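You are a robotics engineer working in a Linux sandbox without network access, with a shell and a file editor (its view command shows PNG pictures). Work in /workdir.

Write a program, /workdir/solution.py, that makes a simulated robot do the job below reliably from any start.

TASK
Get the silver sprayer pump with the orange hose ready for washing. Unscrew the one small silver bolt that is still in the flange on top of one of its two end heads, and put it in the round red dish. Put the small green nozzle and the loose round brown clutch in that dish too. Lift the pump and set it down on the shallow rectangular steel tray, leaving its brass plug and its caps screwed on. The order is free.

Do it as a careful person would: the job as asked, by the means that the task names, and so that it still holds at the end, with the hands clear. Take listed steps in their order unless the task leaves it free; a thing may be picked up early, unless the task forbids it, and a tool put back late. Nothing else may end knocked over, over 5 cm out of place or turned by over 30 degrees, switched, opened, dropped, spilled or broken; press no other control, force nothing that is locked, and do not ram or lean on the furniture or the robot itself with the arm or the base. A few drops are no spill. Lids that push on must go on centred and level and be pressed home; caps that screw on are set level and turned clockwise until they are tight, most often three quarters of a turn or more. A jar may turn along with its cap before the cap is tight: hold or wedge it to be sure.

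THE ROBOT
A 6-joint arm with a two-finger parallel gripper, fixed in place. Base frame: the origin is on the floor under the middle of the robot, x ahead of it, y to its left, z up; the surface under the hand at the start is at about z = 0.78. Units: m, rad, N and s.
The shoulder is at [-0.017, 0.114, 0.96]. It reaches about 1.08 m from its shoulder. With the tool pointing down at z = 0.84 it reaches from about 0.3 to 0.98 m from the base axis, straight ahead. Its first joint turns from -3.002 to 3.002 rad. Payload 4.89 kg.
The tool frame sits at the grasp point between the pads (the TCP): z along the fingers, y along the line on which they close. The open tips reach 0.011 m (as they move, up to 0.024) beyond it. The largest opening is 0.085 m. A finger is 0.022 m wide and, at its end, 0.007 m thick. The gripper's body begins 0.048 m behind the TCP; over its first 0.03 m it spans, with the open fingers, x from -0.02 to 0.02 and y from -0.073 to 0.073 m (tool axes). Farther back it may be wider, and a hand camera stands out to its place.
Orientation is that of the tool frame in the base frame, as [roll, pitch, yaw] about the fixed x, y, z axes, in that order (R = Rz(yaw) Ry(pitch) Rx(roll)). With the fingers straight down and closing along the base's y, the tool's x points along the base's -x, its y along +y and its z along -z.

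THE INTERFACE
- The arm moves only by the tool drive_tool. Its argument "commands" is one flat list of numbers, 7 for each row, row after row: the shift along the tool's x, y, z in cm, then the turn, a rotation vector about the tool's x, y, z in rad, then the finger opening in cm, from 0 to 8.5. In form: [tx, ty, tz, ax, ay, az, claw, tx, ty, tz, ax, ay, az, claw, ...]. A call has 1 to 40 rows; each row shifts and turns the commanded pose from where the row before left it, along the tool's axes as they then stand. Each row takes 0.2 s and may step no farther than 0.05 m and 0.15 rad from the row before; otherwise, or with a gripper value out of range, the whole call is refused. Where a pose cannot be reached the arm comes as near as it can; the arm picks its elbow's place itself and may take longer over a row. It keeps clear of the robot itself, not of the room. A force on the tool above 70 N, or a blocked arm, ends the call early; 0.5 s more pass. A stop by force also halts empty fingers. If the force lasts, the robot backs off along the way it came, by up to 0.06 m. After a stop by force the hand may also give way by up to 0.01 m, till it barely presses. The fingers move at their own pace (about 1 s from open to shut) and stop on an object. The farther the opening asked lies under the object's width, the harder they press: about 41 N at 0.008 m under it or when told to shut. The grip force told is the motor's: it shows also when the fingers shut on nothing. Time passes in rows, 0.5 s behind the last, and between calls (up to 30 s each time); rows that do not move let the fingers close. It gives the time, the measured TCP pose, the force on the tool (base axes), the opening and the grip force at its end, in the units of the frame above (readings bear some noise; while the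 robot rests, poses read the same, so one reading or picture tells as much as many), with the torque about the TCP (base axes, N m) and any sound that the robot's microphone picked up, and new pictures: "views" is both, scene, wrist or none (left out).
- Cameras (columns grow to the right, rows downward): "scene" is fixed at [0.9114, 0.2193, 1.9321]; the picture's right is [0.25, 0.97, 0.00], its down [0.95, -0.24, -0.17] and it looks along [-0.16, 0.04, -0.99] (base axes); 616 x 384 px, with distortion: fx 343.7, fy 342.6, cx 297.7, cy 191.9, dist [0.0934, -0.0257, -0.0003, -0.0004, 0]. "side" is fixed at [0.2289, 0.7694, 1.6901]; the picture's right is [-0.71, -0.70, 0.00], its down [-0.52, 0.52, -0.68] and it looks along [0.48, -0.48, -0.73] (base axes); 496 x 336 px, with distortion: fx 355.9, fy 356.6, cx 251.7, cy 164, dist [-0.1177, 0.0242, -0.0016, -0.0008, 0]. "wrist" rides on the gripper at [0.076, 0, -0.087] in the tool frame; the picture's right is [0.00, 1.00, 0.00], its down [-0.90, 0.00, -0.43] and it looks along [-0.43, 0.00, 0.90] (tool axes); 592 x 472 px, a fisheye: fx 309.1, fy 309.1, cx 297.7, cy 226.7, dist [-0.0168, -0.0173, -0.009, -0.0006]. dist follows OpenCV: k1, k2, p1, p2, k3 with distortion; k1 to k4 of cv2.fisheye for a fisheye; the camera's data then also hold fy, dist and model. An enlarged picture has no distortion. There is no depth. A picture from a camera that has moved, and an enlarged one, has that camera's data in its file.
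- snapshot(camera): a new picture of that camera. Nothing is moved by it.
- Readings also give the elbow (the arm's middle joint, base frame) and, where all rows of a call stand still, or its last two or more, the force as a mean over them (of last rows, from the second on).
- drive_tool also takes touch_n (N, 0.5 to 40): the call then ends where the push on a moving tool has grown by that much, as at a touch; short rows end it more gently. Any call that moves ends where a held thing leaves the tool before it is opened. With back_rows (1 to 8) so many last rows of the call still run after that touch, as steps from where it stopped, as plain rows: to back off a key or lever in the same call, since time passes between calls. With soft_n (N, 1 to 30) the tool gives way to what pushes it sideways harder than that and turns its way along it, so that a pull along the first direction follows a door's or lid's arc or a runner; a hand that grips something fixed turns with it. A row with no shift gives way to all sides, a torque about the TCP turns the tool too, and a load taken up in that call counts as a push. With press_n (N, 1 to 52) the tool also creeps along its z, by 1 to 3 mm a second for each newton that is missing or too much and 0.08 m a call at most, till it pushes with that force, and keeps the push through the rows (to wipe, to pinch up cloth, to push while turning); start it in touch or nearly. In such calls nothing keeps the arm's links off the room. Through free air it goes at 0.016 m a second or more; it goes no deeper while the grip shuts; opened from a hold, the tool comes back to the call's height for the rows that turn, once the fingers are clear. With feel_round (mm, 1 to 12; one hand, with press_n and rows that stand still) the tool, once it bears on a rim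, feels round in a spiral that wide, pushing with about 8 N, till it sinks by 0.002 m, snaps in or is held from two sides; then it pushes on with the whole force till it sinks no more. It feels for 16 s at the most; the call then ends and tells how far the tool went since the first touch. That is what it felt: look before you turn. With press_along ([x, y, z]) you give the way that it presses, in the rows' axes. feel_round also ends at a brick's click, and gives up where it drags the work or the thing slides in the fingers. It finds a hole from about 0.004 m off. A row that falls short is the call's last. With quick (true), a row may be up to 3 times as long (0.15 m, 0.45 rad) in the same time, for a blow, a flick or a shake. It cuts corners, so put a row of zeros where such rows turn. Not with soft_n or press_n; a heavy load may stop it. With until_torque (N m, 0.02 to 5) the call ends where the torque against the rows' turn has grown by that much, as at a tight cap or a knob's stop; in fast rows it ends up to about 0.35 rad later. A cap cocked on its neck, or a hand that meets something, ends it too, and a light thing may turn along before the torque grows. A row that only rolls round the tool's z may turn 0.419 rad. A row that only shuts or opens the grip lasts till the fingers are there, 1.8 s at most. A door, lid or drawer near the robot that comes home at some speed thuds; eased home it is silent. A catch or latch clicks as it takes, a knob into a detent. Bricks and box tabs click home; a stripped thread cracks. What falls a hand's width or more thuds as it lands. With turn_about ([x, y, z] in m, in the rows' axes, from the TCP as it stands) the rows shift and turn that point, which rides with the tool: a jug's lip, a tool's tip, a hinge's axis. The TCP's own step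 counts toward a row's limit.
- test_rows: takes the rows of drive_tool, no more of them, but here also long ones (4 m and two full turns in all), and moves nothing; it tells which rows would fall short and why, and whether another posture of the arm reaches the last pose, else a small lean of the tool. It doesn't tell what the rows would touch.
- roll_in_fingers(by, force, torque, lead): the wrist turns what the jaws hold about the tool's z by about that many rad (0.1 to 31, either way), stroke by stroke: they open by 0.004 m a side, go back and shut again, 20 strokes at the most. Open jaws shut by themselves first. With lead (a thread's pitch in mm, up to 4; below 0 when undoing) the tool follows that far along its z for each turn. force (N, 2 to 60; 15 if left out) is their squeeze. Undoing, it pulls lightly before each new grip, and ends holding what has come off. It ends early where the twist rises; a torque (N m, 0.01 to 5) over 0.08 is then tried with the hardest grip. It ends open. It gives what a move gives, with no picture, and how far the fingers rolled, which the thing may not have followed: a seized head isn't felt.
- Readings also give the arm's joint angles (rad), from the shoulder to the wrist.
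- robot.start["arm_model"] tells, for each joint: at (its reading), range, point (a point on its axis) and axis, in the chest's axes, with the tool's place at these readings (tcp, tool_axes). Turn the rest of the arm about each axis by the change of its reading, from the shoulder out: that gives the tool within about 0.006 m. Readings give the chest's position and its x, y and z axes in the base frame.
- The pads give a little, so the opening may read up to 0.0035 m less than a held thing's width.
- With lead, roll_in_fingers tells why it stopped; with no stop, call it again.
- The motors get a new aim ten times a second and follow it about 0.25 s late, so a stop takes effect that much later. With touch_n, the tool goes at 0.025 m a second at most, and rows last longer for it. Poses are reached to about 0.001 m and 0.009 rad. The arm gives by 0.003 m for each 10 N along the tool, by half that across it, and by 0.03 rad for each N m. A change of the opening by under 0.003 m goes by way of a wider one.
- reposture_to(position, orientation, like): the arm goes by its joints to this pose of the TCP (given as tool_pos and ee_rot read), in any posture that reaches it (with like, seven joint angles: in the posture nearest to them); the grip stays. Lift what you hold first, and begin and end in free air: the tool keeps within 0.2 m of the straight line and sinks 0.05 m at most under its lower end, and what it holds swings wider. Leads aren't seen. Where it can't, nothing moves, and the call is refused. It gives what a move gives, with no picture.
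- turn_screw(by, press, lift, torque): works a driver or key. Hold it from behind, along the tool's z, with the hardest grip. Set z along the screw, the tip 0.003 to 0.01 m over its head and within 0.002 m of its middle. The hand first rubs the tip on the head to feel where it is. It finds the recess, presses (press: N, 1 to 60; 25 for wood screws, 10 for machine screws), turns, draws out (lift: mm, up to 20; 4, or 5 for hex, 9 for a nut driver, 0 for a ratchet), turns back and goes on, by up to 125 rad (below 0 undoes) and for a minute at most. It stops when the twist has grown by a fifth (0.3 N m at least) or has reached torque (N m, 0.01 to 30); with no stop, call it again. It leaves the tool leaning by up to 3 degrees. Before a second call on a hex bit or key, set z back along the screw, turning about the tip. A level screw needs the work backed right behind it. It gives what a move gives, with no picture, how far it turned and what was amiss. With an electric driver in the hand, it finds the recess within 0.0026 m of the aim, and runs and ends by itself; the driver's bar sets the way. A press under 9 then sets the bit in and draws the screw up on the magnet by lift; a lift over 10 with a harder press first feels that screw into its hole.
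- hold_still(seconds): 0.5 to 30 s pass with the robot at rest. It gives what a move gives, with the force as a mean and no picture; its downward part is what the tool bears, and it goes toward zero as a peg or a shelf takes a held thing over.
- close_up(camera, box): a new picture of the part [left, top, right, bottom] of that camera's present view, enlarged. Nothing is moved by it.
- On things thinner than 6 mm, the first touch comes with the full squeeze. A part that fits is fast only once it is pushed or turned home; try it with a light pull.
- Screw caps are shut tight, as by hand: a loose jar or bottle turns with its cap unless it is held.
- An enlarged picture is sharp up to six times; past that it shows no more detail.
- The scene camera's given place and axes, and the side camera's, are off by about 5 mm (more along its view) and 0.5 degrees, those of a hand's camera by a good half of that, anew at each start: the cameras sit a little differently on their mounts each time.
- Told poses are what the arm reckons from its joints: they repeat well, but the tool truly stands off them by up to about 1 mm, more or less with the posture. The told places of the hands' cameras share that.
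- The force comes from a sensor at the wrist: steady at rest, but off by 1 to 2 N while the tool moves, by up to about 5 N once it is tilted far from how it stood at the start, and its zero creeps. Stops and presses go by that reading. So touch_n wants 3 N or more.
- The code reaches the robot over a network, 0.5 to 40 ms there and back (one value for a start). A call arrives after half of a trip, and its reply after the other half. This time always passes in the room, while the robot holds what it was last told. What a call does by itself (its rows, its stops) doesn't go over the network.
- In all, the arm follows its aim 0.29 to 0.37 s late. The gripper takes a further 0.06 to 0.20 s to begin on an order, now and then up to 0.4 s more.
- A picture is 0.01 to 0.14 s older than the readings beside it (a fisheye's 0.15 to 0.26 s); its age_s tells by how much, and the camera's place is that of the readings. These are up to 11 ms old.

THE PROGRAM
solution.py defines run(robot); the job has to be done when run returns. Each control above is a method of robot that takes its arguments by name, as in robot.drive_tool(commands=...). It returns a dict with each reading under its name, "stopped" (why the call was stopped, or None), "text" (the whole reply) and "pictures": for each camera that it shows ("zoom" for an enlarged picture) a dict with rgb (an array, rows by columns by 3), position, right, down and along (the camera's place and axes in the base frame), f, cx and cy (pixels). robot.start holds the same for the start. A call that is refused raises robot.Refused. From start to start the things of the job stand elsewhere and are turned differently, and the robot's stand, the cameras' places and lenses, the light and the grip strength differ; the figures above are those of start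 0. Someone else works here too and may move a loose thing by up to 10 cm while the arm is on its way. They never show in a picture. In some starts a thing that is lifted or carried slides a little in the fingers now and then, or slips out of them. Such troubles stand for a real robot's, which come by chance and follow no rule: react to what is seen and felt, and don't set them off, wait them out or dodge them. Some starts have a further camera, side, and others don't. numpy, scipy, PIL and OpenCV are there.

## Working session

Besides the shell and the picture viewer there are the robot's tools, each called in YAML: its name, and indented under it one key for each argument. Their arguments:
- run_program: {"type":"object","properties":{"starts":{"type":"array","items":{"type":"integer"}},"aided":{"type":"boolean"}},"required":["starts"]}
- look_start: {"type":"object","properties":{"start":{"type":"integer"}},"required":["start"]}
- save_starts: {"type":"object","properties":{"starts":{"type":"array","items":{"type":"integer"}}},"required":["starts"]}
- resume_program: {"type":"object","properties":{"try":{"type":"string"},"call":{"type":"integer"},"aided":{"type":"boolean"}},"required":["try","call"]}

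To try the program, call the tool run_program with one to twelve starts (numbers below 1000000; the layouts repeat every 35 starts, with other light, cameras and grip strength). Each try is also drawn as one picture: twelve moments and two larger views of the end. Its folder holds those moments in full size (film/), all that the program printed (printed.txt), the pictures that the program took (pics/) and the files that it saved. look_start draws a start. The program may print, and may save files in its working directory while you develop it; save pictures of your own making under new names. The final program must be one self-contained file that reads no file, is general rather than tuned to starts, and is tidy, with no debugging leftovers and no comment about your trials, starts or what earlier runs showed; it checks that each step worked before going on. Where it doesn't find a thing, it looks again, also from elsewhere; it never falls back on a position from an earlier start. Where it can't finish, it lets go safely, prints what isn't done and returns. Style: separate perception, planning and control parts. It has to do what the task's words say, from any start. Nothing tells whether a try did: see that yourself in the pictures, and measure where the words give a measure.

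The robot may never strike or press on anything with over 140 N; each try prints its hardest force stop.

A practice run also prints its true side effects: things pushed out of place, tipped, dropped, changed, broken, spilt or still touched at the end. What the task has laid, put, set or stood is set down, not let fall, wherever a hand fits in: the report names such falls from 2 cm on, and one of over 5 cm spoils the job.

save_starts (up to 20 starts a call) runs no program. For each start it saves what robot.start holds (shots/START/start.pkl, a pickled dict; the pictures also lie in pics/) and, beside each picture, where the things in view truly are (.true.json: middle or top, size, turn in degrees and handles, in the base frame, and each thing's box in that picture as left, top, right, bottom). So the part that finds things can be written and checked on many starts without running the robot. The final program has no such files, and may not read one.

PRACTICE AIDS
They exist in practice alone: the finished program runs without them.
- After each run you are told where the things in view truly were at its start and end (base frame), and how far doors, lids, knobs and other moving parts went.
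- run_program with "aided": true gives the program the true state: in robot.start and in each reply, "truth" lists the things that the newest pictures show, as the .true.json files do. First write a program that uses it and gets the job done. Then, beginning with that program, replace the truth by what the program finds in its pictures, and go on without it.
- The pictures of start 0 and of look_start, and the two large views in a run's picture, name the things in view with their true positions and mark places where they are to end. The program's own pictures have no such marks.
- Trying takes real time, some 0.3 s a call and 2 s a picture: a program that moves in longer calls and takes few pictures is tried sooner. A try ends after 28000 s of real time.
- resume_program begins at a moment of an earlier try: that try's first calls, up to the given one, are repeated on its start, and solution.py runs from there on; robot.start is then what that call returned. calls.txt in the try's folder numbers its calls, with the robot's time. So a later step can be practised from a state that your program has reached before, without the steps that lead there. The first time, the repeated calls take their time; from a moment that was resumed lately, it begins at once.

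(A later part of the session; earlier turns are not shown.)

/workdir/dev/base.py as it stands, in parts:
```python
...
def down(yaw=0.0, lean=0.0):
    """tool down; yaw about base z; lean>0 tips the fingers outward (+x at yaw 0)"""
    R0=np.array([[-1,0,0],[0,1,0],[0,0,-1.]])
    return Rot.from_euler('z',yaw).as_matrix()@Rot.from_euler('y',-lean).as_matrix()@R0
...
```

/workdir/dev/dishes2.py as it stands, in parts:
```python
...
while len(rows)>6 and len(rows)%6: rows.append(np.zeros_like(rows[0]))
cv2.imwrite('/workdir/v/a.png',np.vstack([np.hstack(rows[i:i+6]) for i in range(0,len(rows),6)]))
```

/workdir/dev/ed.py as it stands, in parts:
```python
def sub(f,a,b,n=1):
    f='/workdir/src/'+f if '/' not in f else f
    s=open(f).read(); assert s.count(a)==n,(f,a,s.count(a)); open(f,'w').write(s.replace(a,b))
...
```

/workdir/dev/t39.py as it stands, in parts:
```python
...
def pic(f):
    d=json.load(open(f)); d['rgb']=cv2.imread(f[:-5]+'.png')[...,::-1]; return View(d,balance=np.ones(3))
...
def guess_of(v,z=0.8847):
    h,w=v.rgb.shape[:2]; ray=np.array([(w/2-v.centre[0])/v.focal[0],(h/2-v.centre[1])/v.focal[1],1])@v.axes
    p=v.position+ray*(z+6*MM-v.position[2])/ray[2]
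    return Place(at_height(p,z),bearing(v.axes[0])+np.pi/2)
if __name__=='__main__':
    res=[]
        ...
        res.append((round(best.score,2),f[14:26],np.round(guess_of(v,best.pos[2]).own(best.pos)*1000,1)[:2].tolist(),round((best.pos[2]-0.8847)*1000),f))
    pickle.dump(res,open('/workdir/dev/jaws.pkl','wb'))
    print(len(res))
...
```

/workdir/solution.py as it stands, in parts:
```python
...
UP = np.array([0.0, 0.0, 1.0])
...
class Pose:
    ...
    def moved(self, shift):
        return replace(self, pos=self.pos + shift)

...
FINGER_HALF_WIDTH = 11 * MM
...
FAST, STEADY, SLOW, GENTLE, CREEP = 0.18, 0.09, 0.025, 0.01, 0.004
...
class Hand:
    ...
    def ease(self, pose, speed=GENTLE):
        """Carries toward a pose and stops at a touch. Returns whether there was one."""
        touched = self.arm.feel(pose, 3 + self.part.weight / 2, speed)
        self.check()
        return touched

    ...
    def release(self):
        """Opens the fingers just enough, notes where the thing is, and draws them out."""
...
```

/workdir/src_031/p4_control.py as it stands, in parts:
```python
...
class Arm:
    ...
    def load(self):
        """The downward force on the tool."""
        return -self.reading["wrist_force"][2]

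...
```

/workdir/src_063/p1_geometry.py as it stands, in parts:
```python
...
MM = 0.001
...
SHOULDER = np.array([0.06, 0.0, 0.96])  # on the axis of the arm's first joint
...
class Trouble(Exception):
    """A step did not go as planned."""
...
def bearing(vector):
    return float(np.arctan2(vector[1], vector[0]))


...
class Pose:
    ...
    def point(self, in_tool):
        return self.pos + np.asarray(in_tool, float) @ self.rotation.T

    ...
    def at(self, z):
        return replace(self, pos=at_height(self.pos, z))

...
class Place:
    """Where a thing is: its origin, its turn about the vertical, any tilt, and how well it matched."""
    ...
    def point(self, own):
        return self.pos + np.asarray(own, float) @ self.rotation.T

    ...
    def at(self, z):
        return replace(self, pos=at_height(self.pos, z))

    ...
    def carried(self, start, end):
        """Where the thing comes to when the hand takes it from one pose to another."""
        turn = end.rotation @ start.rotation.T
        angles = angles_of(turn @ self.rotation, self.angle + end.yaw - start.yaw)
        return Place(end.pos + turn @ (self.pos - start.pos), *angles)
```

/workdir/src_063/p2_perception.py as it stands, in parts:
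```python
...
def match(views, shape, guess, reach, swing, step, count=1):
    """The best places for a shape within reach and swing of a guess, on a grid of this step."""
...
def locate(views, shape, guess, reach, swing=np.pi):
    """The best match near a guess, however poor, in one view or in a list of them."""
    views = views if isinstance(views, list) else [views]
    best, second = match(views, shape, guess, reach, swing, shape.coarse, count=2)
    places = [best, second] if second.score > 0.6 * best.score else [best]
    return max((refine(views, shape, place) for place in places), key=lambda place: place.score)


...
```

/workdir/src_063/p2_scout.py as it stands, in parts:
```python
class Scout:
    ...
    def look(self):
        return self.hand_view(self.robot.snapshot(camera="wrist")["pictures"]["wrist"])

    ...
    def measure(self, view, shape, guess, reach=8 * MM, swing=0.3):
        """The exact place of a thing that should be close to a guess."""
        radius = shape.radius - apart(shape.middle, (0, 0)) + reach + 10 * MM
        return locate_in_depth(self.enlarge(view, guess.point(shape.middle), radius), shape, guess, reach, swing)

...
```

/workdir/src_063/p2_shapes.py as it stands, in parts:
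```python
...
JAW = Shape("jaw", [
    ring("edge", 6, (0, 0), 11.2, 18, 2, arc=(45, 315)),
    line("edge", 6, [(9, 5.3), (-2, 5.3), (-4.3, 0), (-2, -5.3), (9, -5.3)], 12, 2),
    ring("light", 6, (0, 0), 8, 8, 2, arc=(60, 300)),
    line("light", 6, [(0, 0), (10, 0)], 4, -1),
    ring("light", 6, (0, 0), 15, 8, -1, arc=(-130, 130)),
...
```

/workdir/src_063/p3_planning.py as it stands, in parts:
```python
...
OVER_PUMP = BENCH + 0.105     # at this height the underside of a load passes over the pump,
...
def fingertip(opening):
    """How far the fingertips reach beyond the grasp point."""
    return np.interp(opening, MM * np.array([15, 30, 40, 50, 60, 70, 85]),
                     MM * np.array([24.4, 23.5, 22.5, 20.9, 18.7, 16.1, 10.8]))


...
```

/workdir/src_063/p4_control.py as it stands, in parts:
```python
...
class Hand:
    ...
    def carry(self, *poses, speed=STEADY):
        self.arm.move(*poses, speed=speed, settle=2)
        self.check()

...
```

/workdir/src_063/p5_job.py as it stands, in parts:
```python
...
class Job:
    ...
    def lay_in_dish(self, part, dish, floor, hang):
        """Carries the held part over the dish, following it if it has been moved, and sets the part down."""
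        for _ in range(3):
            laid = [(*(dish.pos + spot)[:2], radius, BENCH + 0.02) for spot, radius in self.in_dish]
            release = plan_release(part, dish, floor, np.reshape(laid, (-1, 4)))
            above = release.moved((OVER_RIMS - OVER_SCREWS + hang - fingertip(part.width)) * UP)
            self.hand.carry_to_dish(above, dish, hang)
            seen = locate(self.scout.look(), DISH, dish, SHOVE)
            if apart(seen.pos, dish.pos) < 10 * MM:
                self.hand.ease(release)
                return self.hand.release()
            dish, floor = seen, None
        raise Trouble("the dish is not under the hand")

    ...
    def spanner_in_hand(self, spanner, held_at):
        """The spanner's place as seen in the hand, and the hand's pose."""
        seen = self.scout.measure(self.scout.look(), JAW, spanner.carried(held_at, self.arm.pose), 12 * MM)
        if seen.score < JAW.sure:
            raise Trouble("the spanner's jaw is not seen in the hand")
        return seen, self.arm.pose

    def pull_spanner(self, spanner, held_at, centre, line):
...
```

```bash
cd /workdir && head -c 6000 runs/063_start156/calls.txt; cat build.sh
```

```text
1 0.1 s snapshot
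2 10.9 s drive_tool
3 10.9 s snapshot
4 12.4 s close_up
5 20.4 s drive_tool
6 20.5 s snapshot
7 20.5 s close_up
8 20.9 s close_up
9 25.9 s drive_tool
10 25.9 s snapshot
11 26.0 s close_up
12 34.1 s drive_tool
13 34.1 s snapshot
14 34.1 s close_up
15 34.6 s snapshot
16 39.3 s drive_tool
17 39.3 s snapshot
18 39.5 s close_up
19 39.6 s snapshot
20 43.5 s drive_tool
21 43.5 s snapshot
22 46.1 s drive_tool
23 46.1 s snapshot
24 46.4 s close_up
25 49.2 s drive_tool
26 49.2 s snapshot
27 49.3 s close_up
28 50.2 s drive_tool
29 53.1 s drive_tool
30 55.1 s drive_tool
31 56.5 s drive_tool
32 58.4 s drive_tool
33 62.1 s drive_tool
34 63.7 s drive_tool
35 65.5 s drive_tool
36 67.2 s drive_tool
37 70.4 s drive_tool
38 71.4 s drive_tool
39 71.5 s snapshot
40 71.6 s close_up
41 75.0 s drive_tool
42 76.0 s drive_tool
43 76.0 s snapshot
44 77.6 s drive_tool
45 77.6 s snapshot
46 77.8 s close_up
47 81.0 s drive_tool
48 81.0 s snapshot
49 81.0 s close_up
50 82.0 s drive_tool
51 84.8 s drive_tool
52 87.1 s drive_tool
53 88.5 s drive_tool
54 90.4 s drive_tool
55 93.5 s drive_tool
56 95.0 s drive_tool
57 96.8 s drive_tool
58 98.4 s drive_tool
59 101.4 s drive_tool
60 101.5 s snapshot
61 101.6 s close_up
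62 104.7 s drive_tool
63 105.7 s drive_tool
64 105.8 s snapshot
65 107.3 s drive_tool
66 107.4 s snapshot
67 107.5 s close_up
68 110.7 s drive_tool
69 110.8 s snapshot
70 110.8 s close_up
71 111.7 s drive_tool
72 114.5 s drive_tool
73 116.5 s drive_tool
74 117.9 s drive_tool
75 119.6 s drive_tool
76 123.3 s drive_tool
77 124.7 s drive_tool
78 126.6 s drive_tool
79 128.2 s drive_tool
80 131.0 s drive_tool
81 132.1 s drive_tool
82 132.1 s snapshot
83 132.2 s close_up
84 135.0 s drive_tool
85 136.0 s drive_tool
86 136.0 s snapshot
87 137.6 s drive_tool
88 137.6 s snapshot
89 137.8 s close_up
90 140.6 s drive_tool
91 140.6 s snapshot
92 140.6 s close_up
93 141.5 s drive_tool
94 144.4 s drive_tool
95 145.9 s drive_tool
96 147.4 s drive_tool
97 149.0 s drive_tool
98 157.5 s drive_tool
99 157.5 s snapshot
100 160.9 s drive_tool
101 162.3 s drive_tool
102 164.2 s drive_tool
103 167.0 s drive_tool
104 167.0 s snapshot
105 167.1 s close_up
106 168.6 s drive_tool
107 168.6 s snapshot
108 168.7 s close_up
109 168.8 s snapshot
110 172.7 s drive_tool
111 172.7 s snapshot
112 175.3 s drive_tool
113 175.3 s snapshot
114 175.5 s close_up
115 177.7 s drive_tool
116 177.7 s snapshot
117 177.7 s close_up
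118 178.7 s drive_tool
119 181.5 s drive_tool
120 183.9 s drive_tool
121 184.9 s drive_tool
122 186.8 s drive_tool
123 188.0 s drive_tool
124 197.7 s drive_tool
125 199.7 s drive_tool
126 199.7 s snapshot
127 203.1 s drive_tool
128 204.5 s drive_tool
129 206.3 s drive_tool
130 209.8 s drive_tool
131 210.8 s drive_tool
132 210.8 s snapshot
133 210.9 s close_up
134 211.1 s close_up
135 215.2 s drive_tool
136 215.3 s snapshot
137 216.7 s close_up
138 224.2 s drive_tool
139 225.2 s drive_tool
140 225.2 s snapshot
141 230.5 s drive_tool
142 230.5 s snapshot
143 239.2 s drive_tool
144 240.6 s drive_tool
145 240.6 s snapshot
146 243.1 s snapshot
147 251.6 s drive_tool
148 252.6 s drive_tool
149 252.6 s snapshot
150 253.4 s close_up
151 259.0 s drive_tool
152 259.0 s snapshot
153 262.7 s drive_tool
154 262.7 s snapshot
155 263.2 s close_up
156 267.6 s drive_tool
157 268.7 s drive_tool
158 268.7 s snapshot
159 270.4 s drive_tool
160 273.3 s drive_tool
161 275.4 s drive_tool
162 276.5 s drive_tool
163 279.5 s drive_tool
164 280.5 s drive_tool
165 282.2 s drive_tool
166 284.6 s drive_tool
167 287.3 s drive_tool
168 288.3 s drive_tool
169 289.1 s drive_tool
170 293.0 s drive_tool
171 295.2 s drive_tool
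172 297.7 s drive_tool
173 299.5 s drive_tool
174 300.7 s drive_tool
175 302.2 s drive_tool
176 303.2 s drive_tool
177 303.2 s snapshot
178 304.6 s close_up
179 311.6 s drive_tool
180 311.6 s snapshot
181 316.8 s drive_tool
182 316.8 s snapshot
183 325.5 s drive_tool
184 326.9 s drive_tool
185 326.9 s snapshot
186 334.8 s drive_tool
187 334.8 s snapshot
188 335.3 s close_up
189 339.3 s drive_tool
190 339.3 s snapshot
191 341.0 s drive_tool
192 343.9 s drive_tool
193 345.8 s drive_tool
194 346.9 s drive_tool
195 349.9 s drive_tool
196 350.9 s drive_tool
197 352.5 s drive_tool
198 354.9 s drive_tool
199 357.0 s drive_tool
200 358.9 s drive_tool
201 359.7 s drive_tool
202 361.5 s drive_tool
203 368.9 s drive_tool
204 369.9 s drive_tool
205 369.9 s snapshot
206 371.9 s drive_tool
207 379.0 s drive_tool
208 380.0 s drive_tool
209 382.6 s drive_tool
210 384.9 s drive_tool
211 386.7 s drive_tool
212 388.1 s drive_tool
213 390.9 s drive_tool
214 391.9 s drive_tool
215 392.0 s snapshot
216 392.9 s close_up
217 398.2 s drive_tool
218 398.2 s snapshot
219 403.5 s drive_tool
220 403.5 s snapshot
221 412.1 s drive_tool
222 413.6 s drive_tool
223 413.6 s snapshot
224 419.3 s drive_tool
225 420.3 s drive_tool
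226 420.4 s snapshot
227 420.5 s close_up
228 424.8 s drive_tool
229 425.9 s drive_tool
230 425.9 s snapshot
231 427.3 s close_up
232 434.2 s drive_tool
233 434.2 s snapshot
234 434.3 s close_up
235 434.6 s close_up
236 439.5 s drive_tool
237 439.5 s snapshot
238 439.5 s close_up
239 447.5 s drive_tool
240 447.5 s snapshot
241 447.5 s close_up
242 452.8 s drive_tool
243 457.0 s drive_tool
244 458.2 s drive_tool
245 463.2 s drive_tool
246 463.2 s snapshot
247 463.3 s close_up
248 467.3 s drive_tool
249 471.0 s drive_tool
250 471.8 s drive_tool
251 474.6 s drive_tool
252 476.1 s drive_tool
253 481.5 s drive_tool
254 481.5 s snapshot
255 481.5 s close_up
256 481.6 s snapshot
257 481.6 s close_up
258 481.7 s snapshot
259 483.9 s drive_tool
260 483.9 s snapshot
261 490.5 s drive_tool
262 490.5 s snapshot
263 492.4 s close_up
264 495.5 s drive_tool
265 495.5 s snapshot
266 497.3 s close_up
267 498.3 s snapshot
268 502.4 s drive_tool
269 503.4 s drive_tool
270 503.4 s snapshot
271 509.3 s drive_tool
272 509.3 s snapshot
273 511.1 s close_up
274 515.9 s drive_tool
275 516.0 s snapshot
276 516.0 s close_up
277 517.7 s drive_tool
278 520.5 s driv#!/bin/bash
# build.sh [dev] [extra]
cd /workdir
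cat src/p1_geometry.py src/p2_perception.py src/p2_shapes.py src/p2_scout.py src/p3_planning.py src/p4_control.py src/p5_job.py > solution.py
[ -n "$2" ] && cat $2 >> solution.py
[ "$1" = dev ] && cat dev/trace.py >> solution.py
python3 -m py_compile solution.py && python3 -m pyflakes solution.py 2>/dev/null; true
```

```bash
cd /workdir && cat > dev/t40.py <<'E'
exec(open('/workdir/dev/t39.py').read().split("if __name__")[0])
r=sorted(pickle.load(open('/workdir/dev/jaws.pkl','rb')))
tiles=[]
for sc,n,off,dz,f in r[:8]:
    v=pic(f); g=guess_of(v,0.8847+dz*MM); p=locate(v,JAW,g,12*MM,0.3)
    im=cv2.resize(v.rgb[...,::-1],(400,400))
    cv2.putText(im,'%s %.2f'%(n,sc),(5,15),0,0.5,(0,255,255),1)
    tiles.append(im)
cv2.imwrite('/workdir/v/a.png',np.vstack([np.hstack(tiles[:4]),np.hstack(tiles[4:])]))
E
python3 dev/t40.py; ls runs/063_start156/pics | sed -n 1,400p | grep -E "^(32[0-9])_" 
```

```text
325_wrist.json
325_wrist.png
326_zoom.json
326_zoom.png
```

View /workdir/v/a.png

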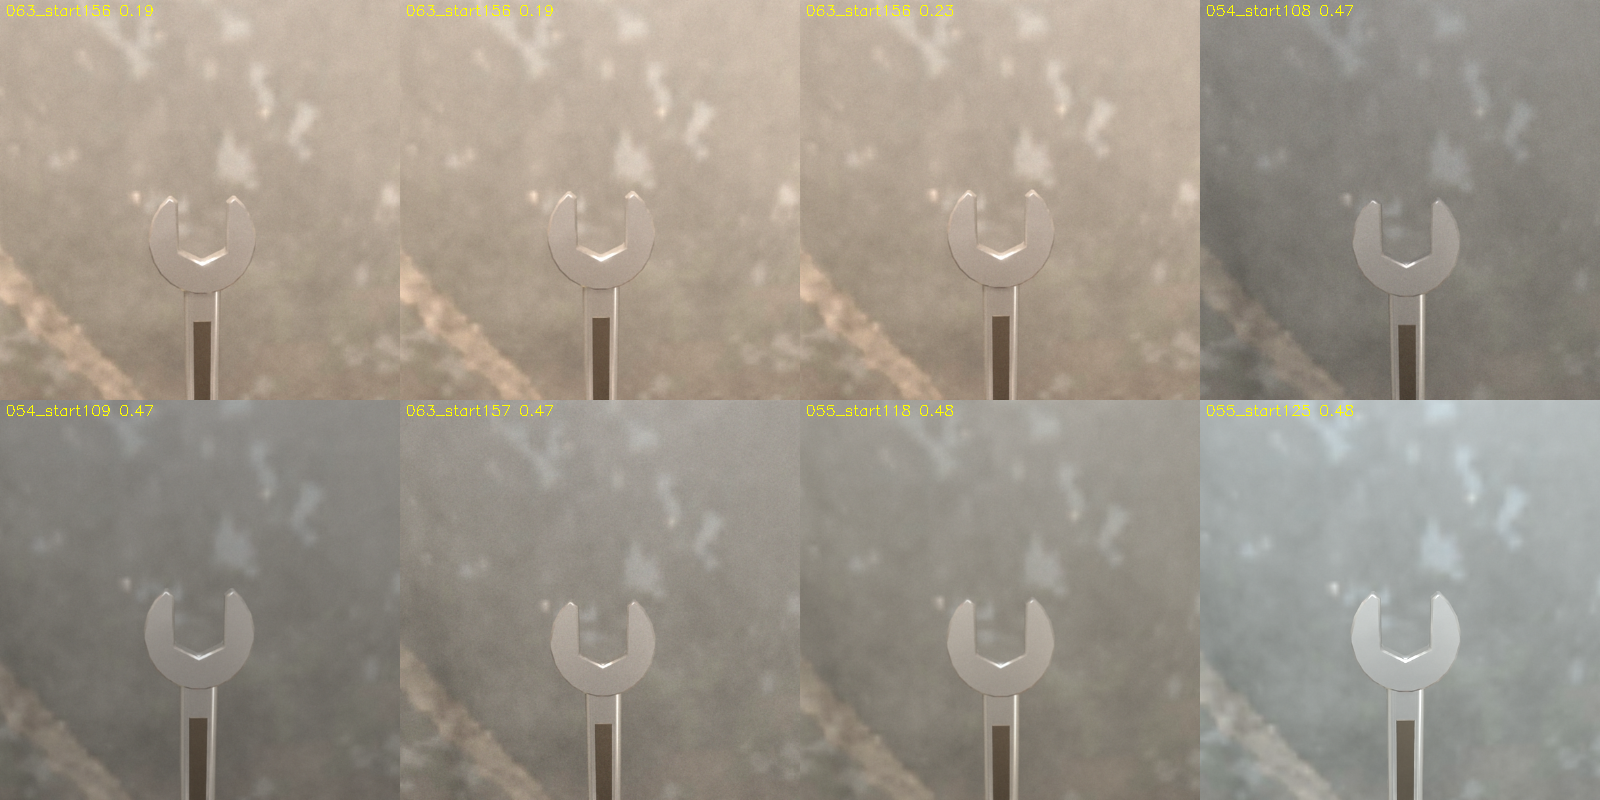

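```bash
cd /workdir && cat > dev/t41.py <<'E'
exec(open('/workdir/dev/t39.py').read().split("if __name__")[0])
r=sorted(pickle.load(open('/workdir/dev/jaws.pkl','rb')))
out=[]
for sc,n,off,dz,f in r:
    v=pic(f); g=guess_of(v,0.8847+dz*MM)
    ps=match([v],JAW,g,12*MM,0.0,JAW.coarse,2)
    fs=[locate(v,JAW,Place(g.point((a,b,0)),g.angle),8*MM,0.3).score for a,b in ((0.03,0),(0.02,0.028),(0.02,-0.028),(-0.005,0.03),(-0.005,-0.03))]
    out.append((sc,max(fs)))
out=np.array(out); print(np.round(out[:8],2)); print(np.percentile(out[:,1],[50,90,100]))
E
python3 dev/t41.py; python3 - <<'E'
import cv2
a=cv2.imread('/workdir/runs/063_start156/pics/325_wrist.png'); import glob
f=sorted(glob.glob('/workdir/runs/063_start156/pics/*_scene.png'))
print(f)
b=cv2.imread(f[0]); b=cv2.resize(b,None,fx=472*2/384,fy=472*2/384,interpolation=cv2.INTER_CUBIC)
import numpy as np
cv2.imwrite('/workdir/v/a.png',np.hstack([b[:,200:1300],np.vstack([a,a*0])]))
E
```

```text
[[0.19 0.06]
 [0.19 0.06]
 [0.23 0.07]
 [0.47 0.09]
 [0.47 0.06]
 [0.47 0.09]
 [0.48 0.06]
 [0.48 0.07]]
[0.06315497 0.07666544 0.24188887]
['/workdir/runs/063_start156/pics/000_scene.png', '/workdir/runs/063_start156/pics/001_scene.png', '/workdir/runs/063_start156/pics/019_scene.png', '/workdir/runs/063_start156/pics/023_scene.png', '/workdir/runs/063_start156/pics/131_scene.png', '/workdir/runs/063_start156/pics/173_scene.png', '/workdir/runs/063_start156/pics/296_scene.png', '/workdir/runs/063_start156/pics/305_scene.png']
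```

View /workdir/v/a.png

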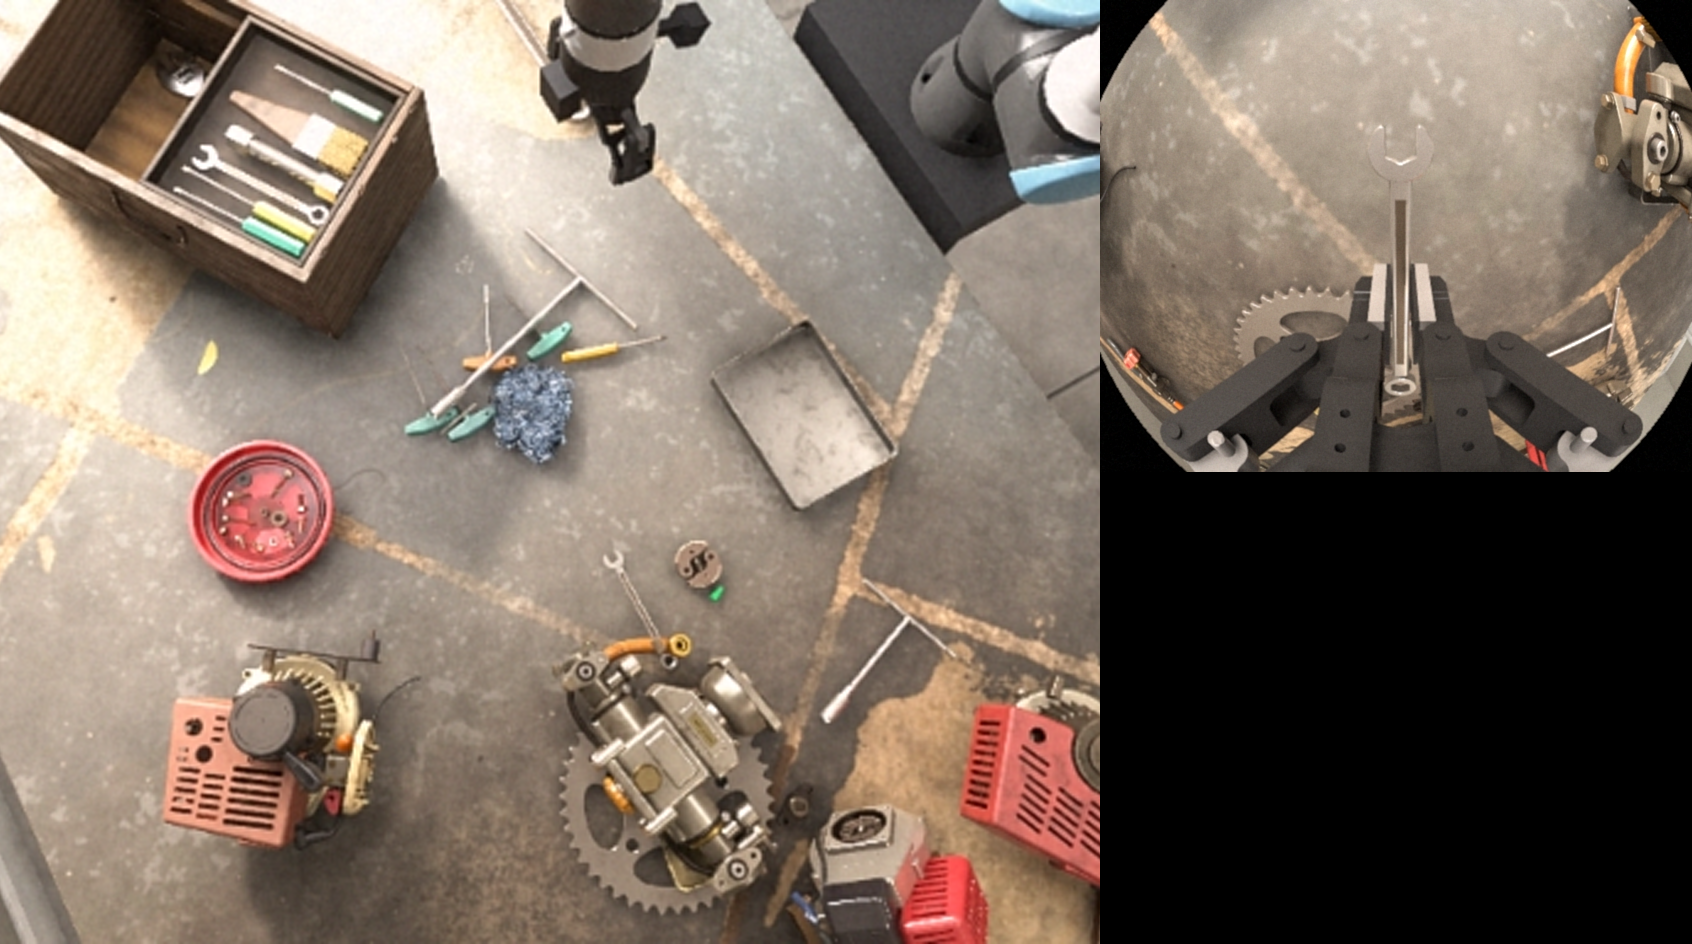

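```bash
cd /workdir && python3 - <<'E'
exec(open('/workdir/dev/ed.py').read())
sub('p5_job.py','''        """The spanner's place as seen in the hand, and the hand's pose."""
        seen = self.scout.measure(self.scout.look(), JAW, spanner.carried(held_at, self.arm.pose), 12 * MM)
        if seen.score < JAW.sure:
            raise Trouble("the spanner's jaw is not seen in the hand")
        return seen, self.arm.pose
''','''        """The spanner's place as seen in the hand, and the hand's pose at that moment. A jaw that
        hardly stands out from the ground behind it is turned toward other ground and other light."""
        arm, sightings = self.arm, []
        way = np.sign(bearing(arm.aim.pos - SHOULDER) - arm.aim.yaw)
        for turn in (0.0, 0.5 * way, 0.5 * way):
            if turn:
                raised = arm.aim.at(OVER_PUMP + fingertip(0))
                self.hand.carry(raised, replace(raised, yaw=raised.yaw + turn))
            seen = self.scout.measure(self.scout.look(), JAW, spanner.carried(held_at, arm.pose), 12 * MM)
            sightings.append((seen, arm.pose))
            if seen.score >= JAW.sure:
                break
        seen, pose = max(sightings, key=lambda sighting: sighting[0].score)
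        if seen.score < 0.6 * JAW.sure:
            raise Trouble("the spanner's jaw is not seen in the hand")
        return seen, pose
''')
E
./build.sh dev; cat dev/trace.py
```

```text
# ---- dev trace ----
import pickle, time, traceback
np.set_printoptions(precision=1, suppress=True, linewidth=220)
_LOG = open("log.txt", "w"); _DEPTH = [0]; _ARM = []; _VIEWS = []
def _f(x):
    if isinstance(x, Place): return "P(%.1f %.1f %.1f a%.1f%s s%.2f)" % (*(x.pos * 1000), np.degrees(x.angle), " l%.1f r%.1f" % (np.degrees(x.lean), np.degrees(x.roll)) if x.tilt else "", x.score)
    if isinstance(x, Pose): return "T(%.1f %.1f %.1f y%.1f l%.1f)" % (*(x.pos * 1000), np.degrees(x.yaw), np.degrees(x.lean))
    if isinstance(x, Shape): return x.name
    if isinstance(x, Part): return x.shape.name
    if isinstance(x, View): return "V%s" % getattr(x, "n", "")
    if isinstance(x, (tuple, list)): return "[" + " ".join(_f(y) for y in x[:6]) + "]"
    if isinstance(x, (float, np.floating)): return "%.4g" % x
    if isinstance(x, np.ndarray): return str(x * 1000) if x.size < 7 else "arr"
    if isinstance(x, (int, str, bool, np.bool_)) or x is None: return str(x)
    return ""
def _log(*a):
    _LOG.write("%6.1f %s%s\n" % (_ARM[0].reading["t"] if _ARM else 0, " " * _DEPTH[0], " ".join(map(str, a)))); _LOG.flush()
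def _wrap(owner, name, enter=False):
    fn = getattr(owner, name) if owner else globals()[name]
    def w(*a, **k):
        if enter: _log(">", name, *map(_f, a))
        _DEPTH[0] += 1; t = time.process_time()
        try: r = fn(*a, **k)
        except Exception as e:
            _DEPTH[0] -= 1; _log("!", name, repr(e)[:200]); raise
        _DEPTH[0] -= 1
        if not enter or r is not None: _log(name, *([] if enter else map(_f, a)), "->", _f(r), "(%.1fs)" % (time.process_time() - t) if time.process_time() - t > 2 and not enter else "")
        return r
    setattr(owner, name, w) if owner else globals().__setitem__(name, w)
for _n in "with_room lump_on_rim newcomers locate fit_in_space candidates fit_mount area_changed plan_grasp plan_release".split(): _wrap(None, _n)
for _n in "find find_fallen memorise study_flanges size_up_pump".split(): _wrap(Scout, _n, True)
for _n in [n for n in vars(Job) if not n.startswith("_") and n not in ("attempt", "has_arrived")]: _wrap(Job, _n, True)
for _n in "take take_pump release let_go".split(): _wrap(Hand, _n, True)
_hv = Scout.hand_view
def _hand_view(self, picture):
    v = _hv(self, picture); v.n = len(_VIEWS)
    _VIEWS.append(dict(picture={k: x for k, x in picture.items() if k != "rgb"}, shift=self.arm.axes @ self.mount[:3], twist=self.arm.axes @ self.mount[3:], balance=self.balance, pose=(self.arm.pose.pos, self.arm.pose.yaw, self.arm.pose.lean), t=self.arm.reading["t"], width=self.arm.width))
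    cv2.imwrite("V%03d.jpg" % v.n, v.rgb[..., ::-1], [cv2.IMWRITE_JPEG_QUALITY, 97]); pickle.dump(_VIEWS, open("views.pkl", "wb"))
    return v
Scout.hand_view = _hand_view
_LAST = {}
def _truth(things):
    T = {t["name"]: t for t in things}; out = {}
    if "sprayer pump" in T and "clutch drum" in T:
        p = T["sprayer pump"]; c = np.array(p["centre"]); x = c - T["clutch drum"]["pivot"]; y = np.subtract(*p["handles"][::-1]); y /= np.linalg.norm(y)
        x = x - (x @ y) * y; x /= np.linalg.norm(x); R = np.column_stack([x, y, np.cross(x, y)])
        out["pump"] = _f(Place(c + R @ (MM * np.array([35.3, 0.5, -45])), *angles_of(R, 0))) + " tilt %s" % p.get("tilt")
    for n in ("steel parts tray", "10 mm spanner"):
        if n in T: out[n] = "%s yaw %s tilt %s" % (T[n]["centre"], T[n].get("yaw"), T[n].get("tilt"))
    for n, v in out.items():
        if _LAST.get(n) != v: _log("TRUE", n, v); _LAST[n] = v
class _Robot:
    def __init__(self, robot):
        self.r, self.Refused, self.n = robot, robot.Refused, 0
        self.start = dict(robot.start)
        self.start["pictures"] = dict(self.start.get("pictures") or {})
        for c in ("wrist", "scene"):
            if c not in self.start["pictures"]: self.start["pictures"].update(robot.snapshot(camera=c)["pictures"])
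    def __getattr__(self, name):
        def call(**k):
            r = getattr(self.r, name)(**k); self.n += 1
            if name == "snapshot" and r.get("truth"): _truth(r["truth"])
            if name == "drive_tool":
                extra = " | ".join(r["text"].split("chest axes")[-1].split("\n")[1:]).split("hardest press")[0][:160]
                _log(". #%d rows %d %s -> %s F%s Mz %.2f w%.1f g%.0f %s" % (self.n, len(k["commands"]) // 7, ",".join(x[:5] for x in k if x != "commands"), np.array(r["tool_pos"]) * 1000, np.array(r["wrist_force"]), r["moment"][2], r["grip_width"] * 1000, r["finger_force"], (r["stopped"] or "")[:90] or extra))
            return r
        return call
_ai = Arm.__init__
def _arm_init(self, robot): _ai(self, robot); _ARM[:] = [self]
Arm.__init__ = _arm_init
_run = run
def run(robot):
    try: _run(_Robot(robot))
    except Exception: _log(traceback.format_exc()); raise
```

run_program:
  starts: [156]

```text
start 156: the program ran to its end; ended at 1356 s after 630 calls; force stops 0; side effects: none; picture: runs/064_start156/film.png
truly, at the start (base frame, m): green nozzle middle [0.644, 0.36, 0.784], turned -158.0 degrees; red tank lid middle [1.047, 0.022, 0.794], turned -177.0 degrees; sprayer pump middle [0.769, 0.475, 0.825], turned -82.0 degrees; steel parts tray middle [0.45, 0.23, 0.791], turned -90.0 degrees; loose clutch middle [0.646, 0.321, 0.785], turned -90.0 degrees; long T-spanner middle [0.702, -0.014, 0.796], turned 16.0 degrees; 4.5 mm T-handle hex key middle [0.666, -0.032, 0.785], turned -80.0 degrees; small screwdriver middle [0.595, 0.049, 0.786], turned 162.0 degrees; green screwdriver middle [0.755, -0.314, 0.941], turned -58.0 degrees; 3 mm T-handle hex key middle [0.714, -0.048, 0.787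], turned -117.0 degrees; cleaning brush middle [0.806, -0.294, 0.94], turned 122.0 degrees; blue rag middle [0.72, 0.067, 0.793]; 19 mm plug spanner middle [0.834, -0.258, 0.945], turned -59.0 degrees; yellow screwdriver middle [0.888, -0.24, 0.943], turned -59.0 degrees; teal screwdriver middle [0.906, -0.227, 0.943], turned -57.0 degrees; tool tray middle [0.831, -0.285, 0.942], turned -58.0 degrees
truly, at the end (base frame, m): green nozzle middle [1.069, 0.042, 0.788], turned -45.0 degrees; red tank lid middle [1.047, 0.022, 0.794], turned -177.0 degrees; right head's rear bolt hole middle [0.568, 0.285, 0.85], turned -1.0 degrees; sprayer pump middle [0.446, 0.229, 0.827], turned -1.0 degrees; steel parts tray middle [0.448, 0.229, 0.791], turned -90.0 degrees; loose clutch middle [1.016, 0.022, 0.798], turned -52.0 degrees; drain plug middle [0.447, 0.283, 0.866], turned -1.0 degrees; clutch drum middle [0.445, 0.152, 0.829], turned to 0.1 degrees (shut 0.0, open 360.0); grease cup middle [0.352, 0.223, 0.835], turned 179.0 degrees; grease cup middle [0.54, 0.22, 0.835], turned 179.0 degrees; oil cap middle [0.448, 0.317, 0.829], turned -1.0 degrees; small screwdriver middle [0.595, 0.049, 0.786], turned 162.0 degrees; 4.5 mm T-handle hex key middle [0.666, -0.032, 0.785], turned -80.0 degrees; blue rag middle [0.72, 0.067, 0.793]; long T-spanner middle [0.702, -0.014, 0.796], turned 16.0 degrees; 10 mm spanner middle [0.73, 0.33, 0.783], turned -93.0 degrees
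truly, parts that move: clutch drum turns from 0 (shut) to 360 (open) degrees: 0 at the start, 0 to 0.2 on the way, 0.1 at the end; clutch rotor turns from 0 (shut) to 360 (open) degrees: 0 at the start, 0 to 0 on the way, 0 at the end; primer bulb slides from 0 (shut) to 6 (open) mm: -0 at the start, -0 to -0 on the way, -0 at the end; starter handle slides from 0 (shut) to 450 (open) mm: -0 at the start, -0 to -0 on the way, -0 at the end; clutch rotor turns from 0 (shut) to 360 (open) degrees: 0 at the start, 0 to 0 on the way, 0 at the end; clutch rotor turns from 0 (shut) to 360 (open) degrees: -0 at the start, -0 to -0 on the way, -0 at the end; choke lever turns from 0 (shut) to 60 (open) degrees: 0 at the start, 0 to 0 on the way, 0 at the end
While trying to put the nozzle in the dish: the fingers have missed the nozzle.
While trying to put the nozzle in the dish: the nozzle has slipped out of the fingers.
While trying to set the pump in the tray: the pump has slipped out of the fingers.
While trying to unscrew the bolt and put it in the dish: the 10 mm spanner has slipped out of the fingers.
While trying to unscrew the bolt and put it in the dish: the 10 mm spanner has slipped out of the fingers.
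While trying to unscrew the bolt and put it in the dish: the 10 mm spanner has slipped out of the fingers.
```

```bash
cd /workdir && grep -n -E "spanner_in_hand|locate V[0-9]+ jaw|^ *[0-9.]+ +! |> (pull_spanner|lay_spanner_back|lay_in_dish|release)|plan_release" runs/064_start156/log.txt | cut -c1-220
```

```text
76:  54.9  > lay_in_dish  clutch P(1046.1 23.4 780.0 a0.0 s0.62)  0.0209
77:  54.9   plan_release clutch P(1046.1 23.4 780.0 a0.0 s0.62)  [] -> T(1012.7 24.6 820.2 y-18.7 l11.5) 
81:  67.4   > release 
120:  93.5   ! take Trouble('the fingers have missed the nozzle')
121:  93.5  ! fetch Trouble('the fingers have missed the nozzle')
122:  93.5 ! put_in_dish Trouble('the fingers have missed the nozzle')
124:  93.5  > release 
157: 120.7  > lay_in_dish  nozzle P(1044.7 23.4 780.0 a0.0 s0.61)  0.0244
158: 120.7   plan_release nozzle P(1044.7 23.4 780.0 a0.0 s0.61)  [[1014.9   22.    26.   800. ]] -> T(1056.1 37.1 824.1 y-38.7 l31.5) 
160: 128.2  ! lay_in_dish Slipped()
161: 128.2 ! put_in_dish Slipped()
163: 128.2  > release 
195: 152.8  > lay_in_dish  nozzle P(1044.9 23.4 780.0 a0.0 s0.61)  0.0244
196: 152.8   plan_release nozzle P(1044.9 23.4 780.0 a0.0 s0.61)  [[1015.1   22.    26.   800. ]] -> T(1056.3 37.1 824.1 y-38.7 l31.5) 
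200: 162.8   > release 
268: 246.0  ! bring_pump Slipped()
269: 246.0 ! set_pump_in_tray Slipped()
271: 246.0  > release 
332: 333.8     > release 
465: 488.4      > spanner_in_hand  P(726.7 267.5 780.0 a-91.9 s0.66) T(728.6 325.4 804.6 y88.1 l-0.0)
466: 488.4       locate V95 jaw P(726.3 267.8 884.9 a-92.0 l-0.0 r-0.1 s0.00) 0.012 0.3 -> P(726.3 266.9 884.9 a-92.0 s0.18) 
468: 490.5       locate V97 jaw P(699.3 275.6 884.4 a-120.1 l-0.0 r-0.1 s0.00) 0.012 0.3 -> P(699.3 274.6 884.4 a-120.1 s0.32) 
469: 490.5      spanner_in_hand -> [P(699.3 274.6 884.4 a-120.1 s0.32) T(728.4 325.8 909.0 y59.9 l-0.0)] 
470: 490.5      > pull_spanner  P(699.3 274.6 884.4 a-120.1 s0.32) T(728.4 325.8 909.0 y59.9 l-0.0) [569.5 286.6 882.3] -3.128
472: 494.1      ! pull_spanner Slipped()
473: 494.1     ! loosen_with_spanner Slipped()
474: 494.1    ! take_bolt_out Slipped()
475: 494.1   ! fetch_bolt Slipped()
476: 494.1  ! fetch Slipped()
477: 494.1 ! put_in_dish Slipped()
479: 494.1  > release 
589: 622.7      > spanner_in_hand  P(589.3 323.3 780.0 a174.3 s0.82) T(647.0 317.6 804.6 y-5.7 l-0.0)
590: 622.7       locate V124 jaw P(589.2 323.2 884.3 a174.3 l-0.2 r-0.1 s0.00) 0.012 0.3 -> P(588.6 322.3 884.3 a174.3 s0.38) 
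591: 622.7      spanner_in_hand -> [P(588.6 322.3 884.3 a174.3 s0.38) T(646.8 317.4 909.1 y-5.7 l0.2)] 
592: 622.7      > pull_spanner  P(588.6 322.3 884.3 a174.3 s0.38) T(646.8 317.4 909.1 y-5.7 l0.2) [569.6 286.7 882.3] -3.126
596: 627.8      ! pull_spanner Slipped()
597: 627.8     ! loosen_with_spanner Slipped()
598: 627.8    ! take_bolt_out Slipped()
599: 627.8   ! fetch_bolt Slipped()
600: 627.8  ! fetch Slipped()
601: 627.8 ! put_in_dish Slipped()
603: 627.8  > release 
713: 753.1      > spanner_in_hand  P(588.2 319.4 780.0 a-163.8 s0.74) T(643.9 335.5 804.6 y16.2 l-0.0)
714: 753.1       locate V151 jaw P(588.6 319.8 885.1 a-164.2 l0.1 r0.1 s0.00) 0.012 0.3 -> P(587.9 318.9 885.1 a-164.2 s0.35) 
715: 753.1      spanner_in_hand -> [P(587.9 318.9 885.1 a-164.2 s0.35) T(644.4 335.6 909.6 y15.8 l-0.1)] 
716: 753.1      > pull_spanner  P(587.9 318.9 885.1 a-164.2 s0.35) T(644.4 335.6 909.6 y15.8 l-0.1) [569.5 286.5 882.2] -3.152
727: 772.5      > spanner_in_hand  P(587.9 318.9 885.1 a-164.2 s0.35) T(644.4 335.6 909.6 y15.8 l-0.1)
728: 772.5       locate V153 jaw P(587.2 302.0 857.1 a-140.9 l0.4 r-0.5 s0.00) 0.012 0.3 -> P(587.2 302.0 857.1 a-140.9 s0.48) 
729: 772.5      spanner_in_hand -> [P(587.2 302.0 857.1 a-140.9 s0.48) T(632.8 339.7 881.2 y39.1 l-0.5)] 
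731: 772.5      > lay_spanner_back  P(587.2 302.0 857.1 a-140.9 s0.48) T(632.8 339.7 881.2 y39.1 l-0.5)
733: 774.6      ! lay_spanner_back Slipped()
734: 774.6     ! loosen_with_spanner Slipped()
735: 774.6    ! take_bolt_out Slipped()
736: 774.6   ! fetch_bolt Slipped()
737: 774.6  ! fetch Slipped()
738: 774.6 ! put_in_dish Slipped()
740: 774.6  > release 
907:1106.2  > lay_in_dish  bolt P(1045.1 23.4 780.0 a0.0 s0.57)  0.0374
908:1106.2   plan_release bolt P(1045.1 23.4 780.0 a0.0 s0.57)  arr -> T(1031.9 68.9 824.3 y-38.7 l22.9) 
913:1124.8   > release 
959:1183.0  > lay_spanner_back  P(596.1 315.4 780.0 a-137.4 s0.80) T(638.8 354.7 804.9 y42.6 l-0.0)
963:1190.9   > release 
994:1247.2   > release 
1026:1301.6  > lay_spanner_back  P(728.8 320.1 780.0 a88.5 s0.69) T(727.3 262.1 804.7 y-91.5 l-0.0)
1030:1312.7   > release 
1061:1350.1  > release 
```

```bash
cd /workdir && python3 - <<'E'
import json,glob
# nozzle release in 063/156: pictures around calls 126-134
for f in sorted(glob.glob('/workdir/runs/063_start156/pics/*.json'))[:400]:
    n=int(f.split('/')[-1].split('_')[0])
    if 100<n<175:
        d=json.load(open(f)); print(f.split('/')[-1],[round(x,3) for x in d['position']], end=' | ')
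E
```

```text
101_zoom.json [0.903, 0.02, 1.06] | 104_wrist.json [0.727, 0.196, 1.085] | 106_wrist.json [0.676, 0.229, 1.085] | 107_zoom.json [0.676, 0.229, 1.085] | 110_wrist.json [0.658, 0.256, 0.946] | 111_zoom.json [0.658, 0.256, 0.946] | 120_wrist.json [0.926, 0.055, 0.914] | 126_wrist.json [0.904, 0.02, 1.059] | 127_zoom.json [0.904, 0.02, 1.059] | 129_wrist.json [0.903, 0.02, 1.059] | 130_zoom.json [0.903, 0.02, 1.059] | 131_scene.json [0.882, 0.355, 1.937] | 133_wrist.json [0.515, 0.299, 1.199] | 135_wrist.json [0.591, 0.327, 1.087] | 136_zoom.json [0.591, 0.327, 1.087] | 138_wrist.json [0.573, 0.331, 0.951] | 139_zoom.json [0.573, 0.331, 0.951] | 150_wrist.json [0.971, 0.107, 0.885] | 157_wrist.json [0.903, 0.019, 1.06] | 158_zoom.json [0.903, 0.019, 1.06] | 159_zoom.json [0.903, 0.019, 1.06] | 161_wrist.json [0.712, 0.441, 1.085] | 162_zoom.json [0.712, 0.441, 1.085] | 166_wrist.json [0.712, 0.443, 1.087] | 168_wrist.json [0.813, 0.462, 1.086] | 172_wrist.json [0.766, 0.53, 1.086] | 173_scene.json [0.882, 0.355, 1.937] | 
```

```bash
cd /workdir && python3 - <<'E'
exec(open('/workdir/dev/ed.py').read())
sub('p5_job.py','''        """Carries the held part over the dish, following it if it has been moved, and sets the part down."""
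''','''        """Carries the held part over the dish, following it if it has been moved, and sets the part down.
        Leaning fingers hold the part above their lowest corner, so they feel their way down by that much more."""
''')
sub('p5_job.py','''                self.hand.ease(release)
                return self.hand.release()
''','''                if not self.hand.ease(release):
                    self.hand.ease(release.moved(-FINGER_HALF_WIDTH * np.sin(release.lean) * UP), CREEP)
                return self.hand.release()
''')
E
./build.sh; awk 'length>120' solution.py; wc -l solution.py; rm -rf src_065; cp -r src src_065
```

```text
1803 solution.py
```

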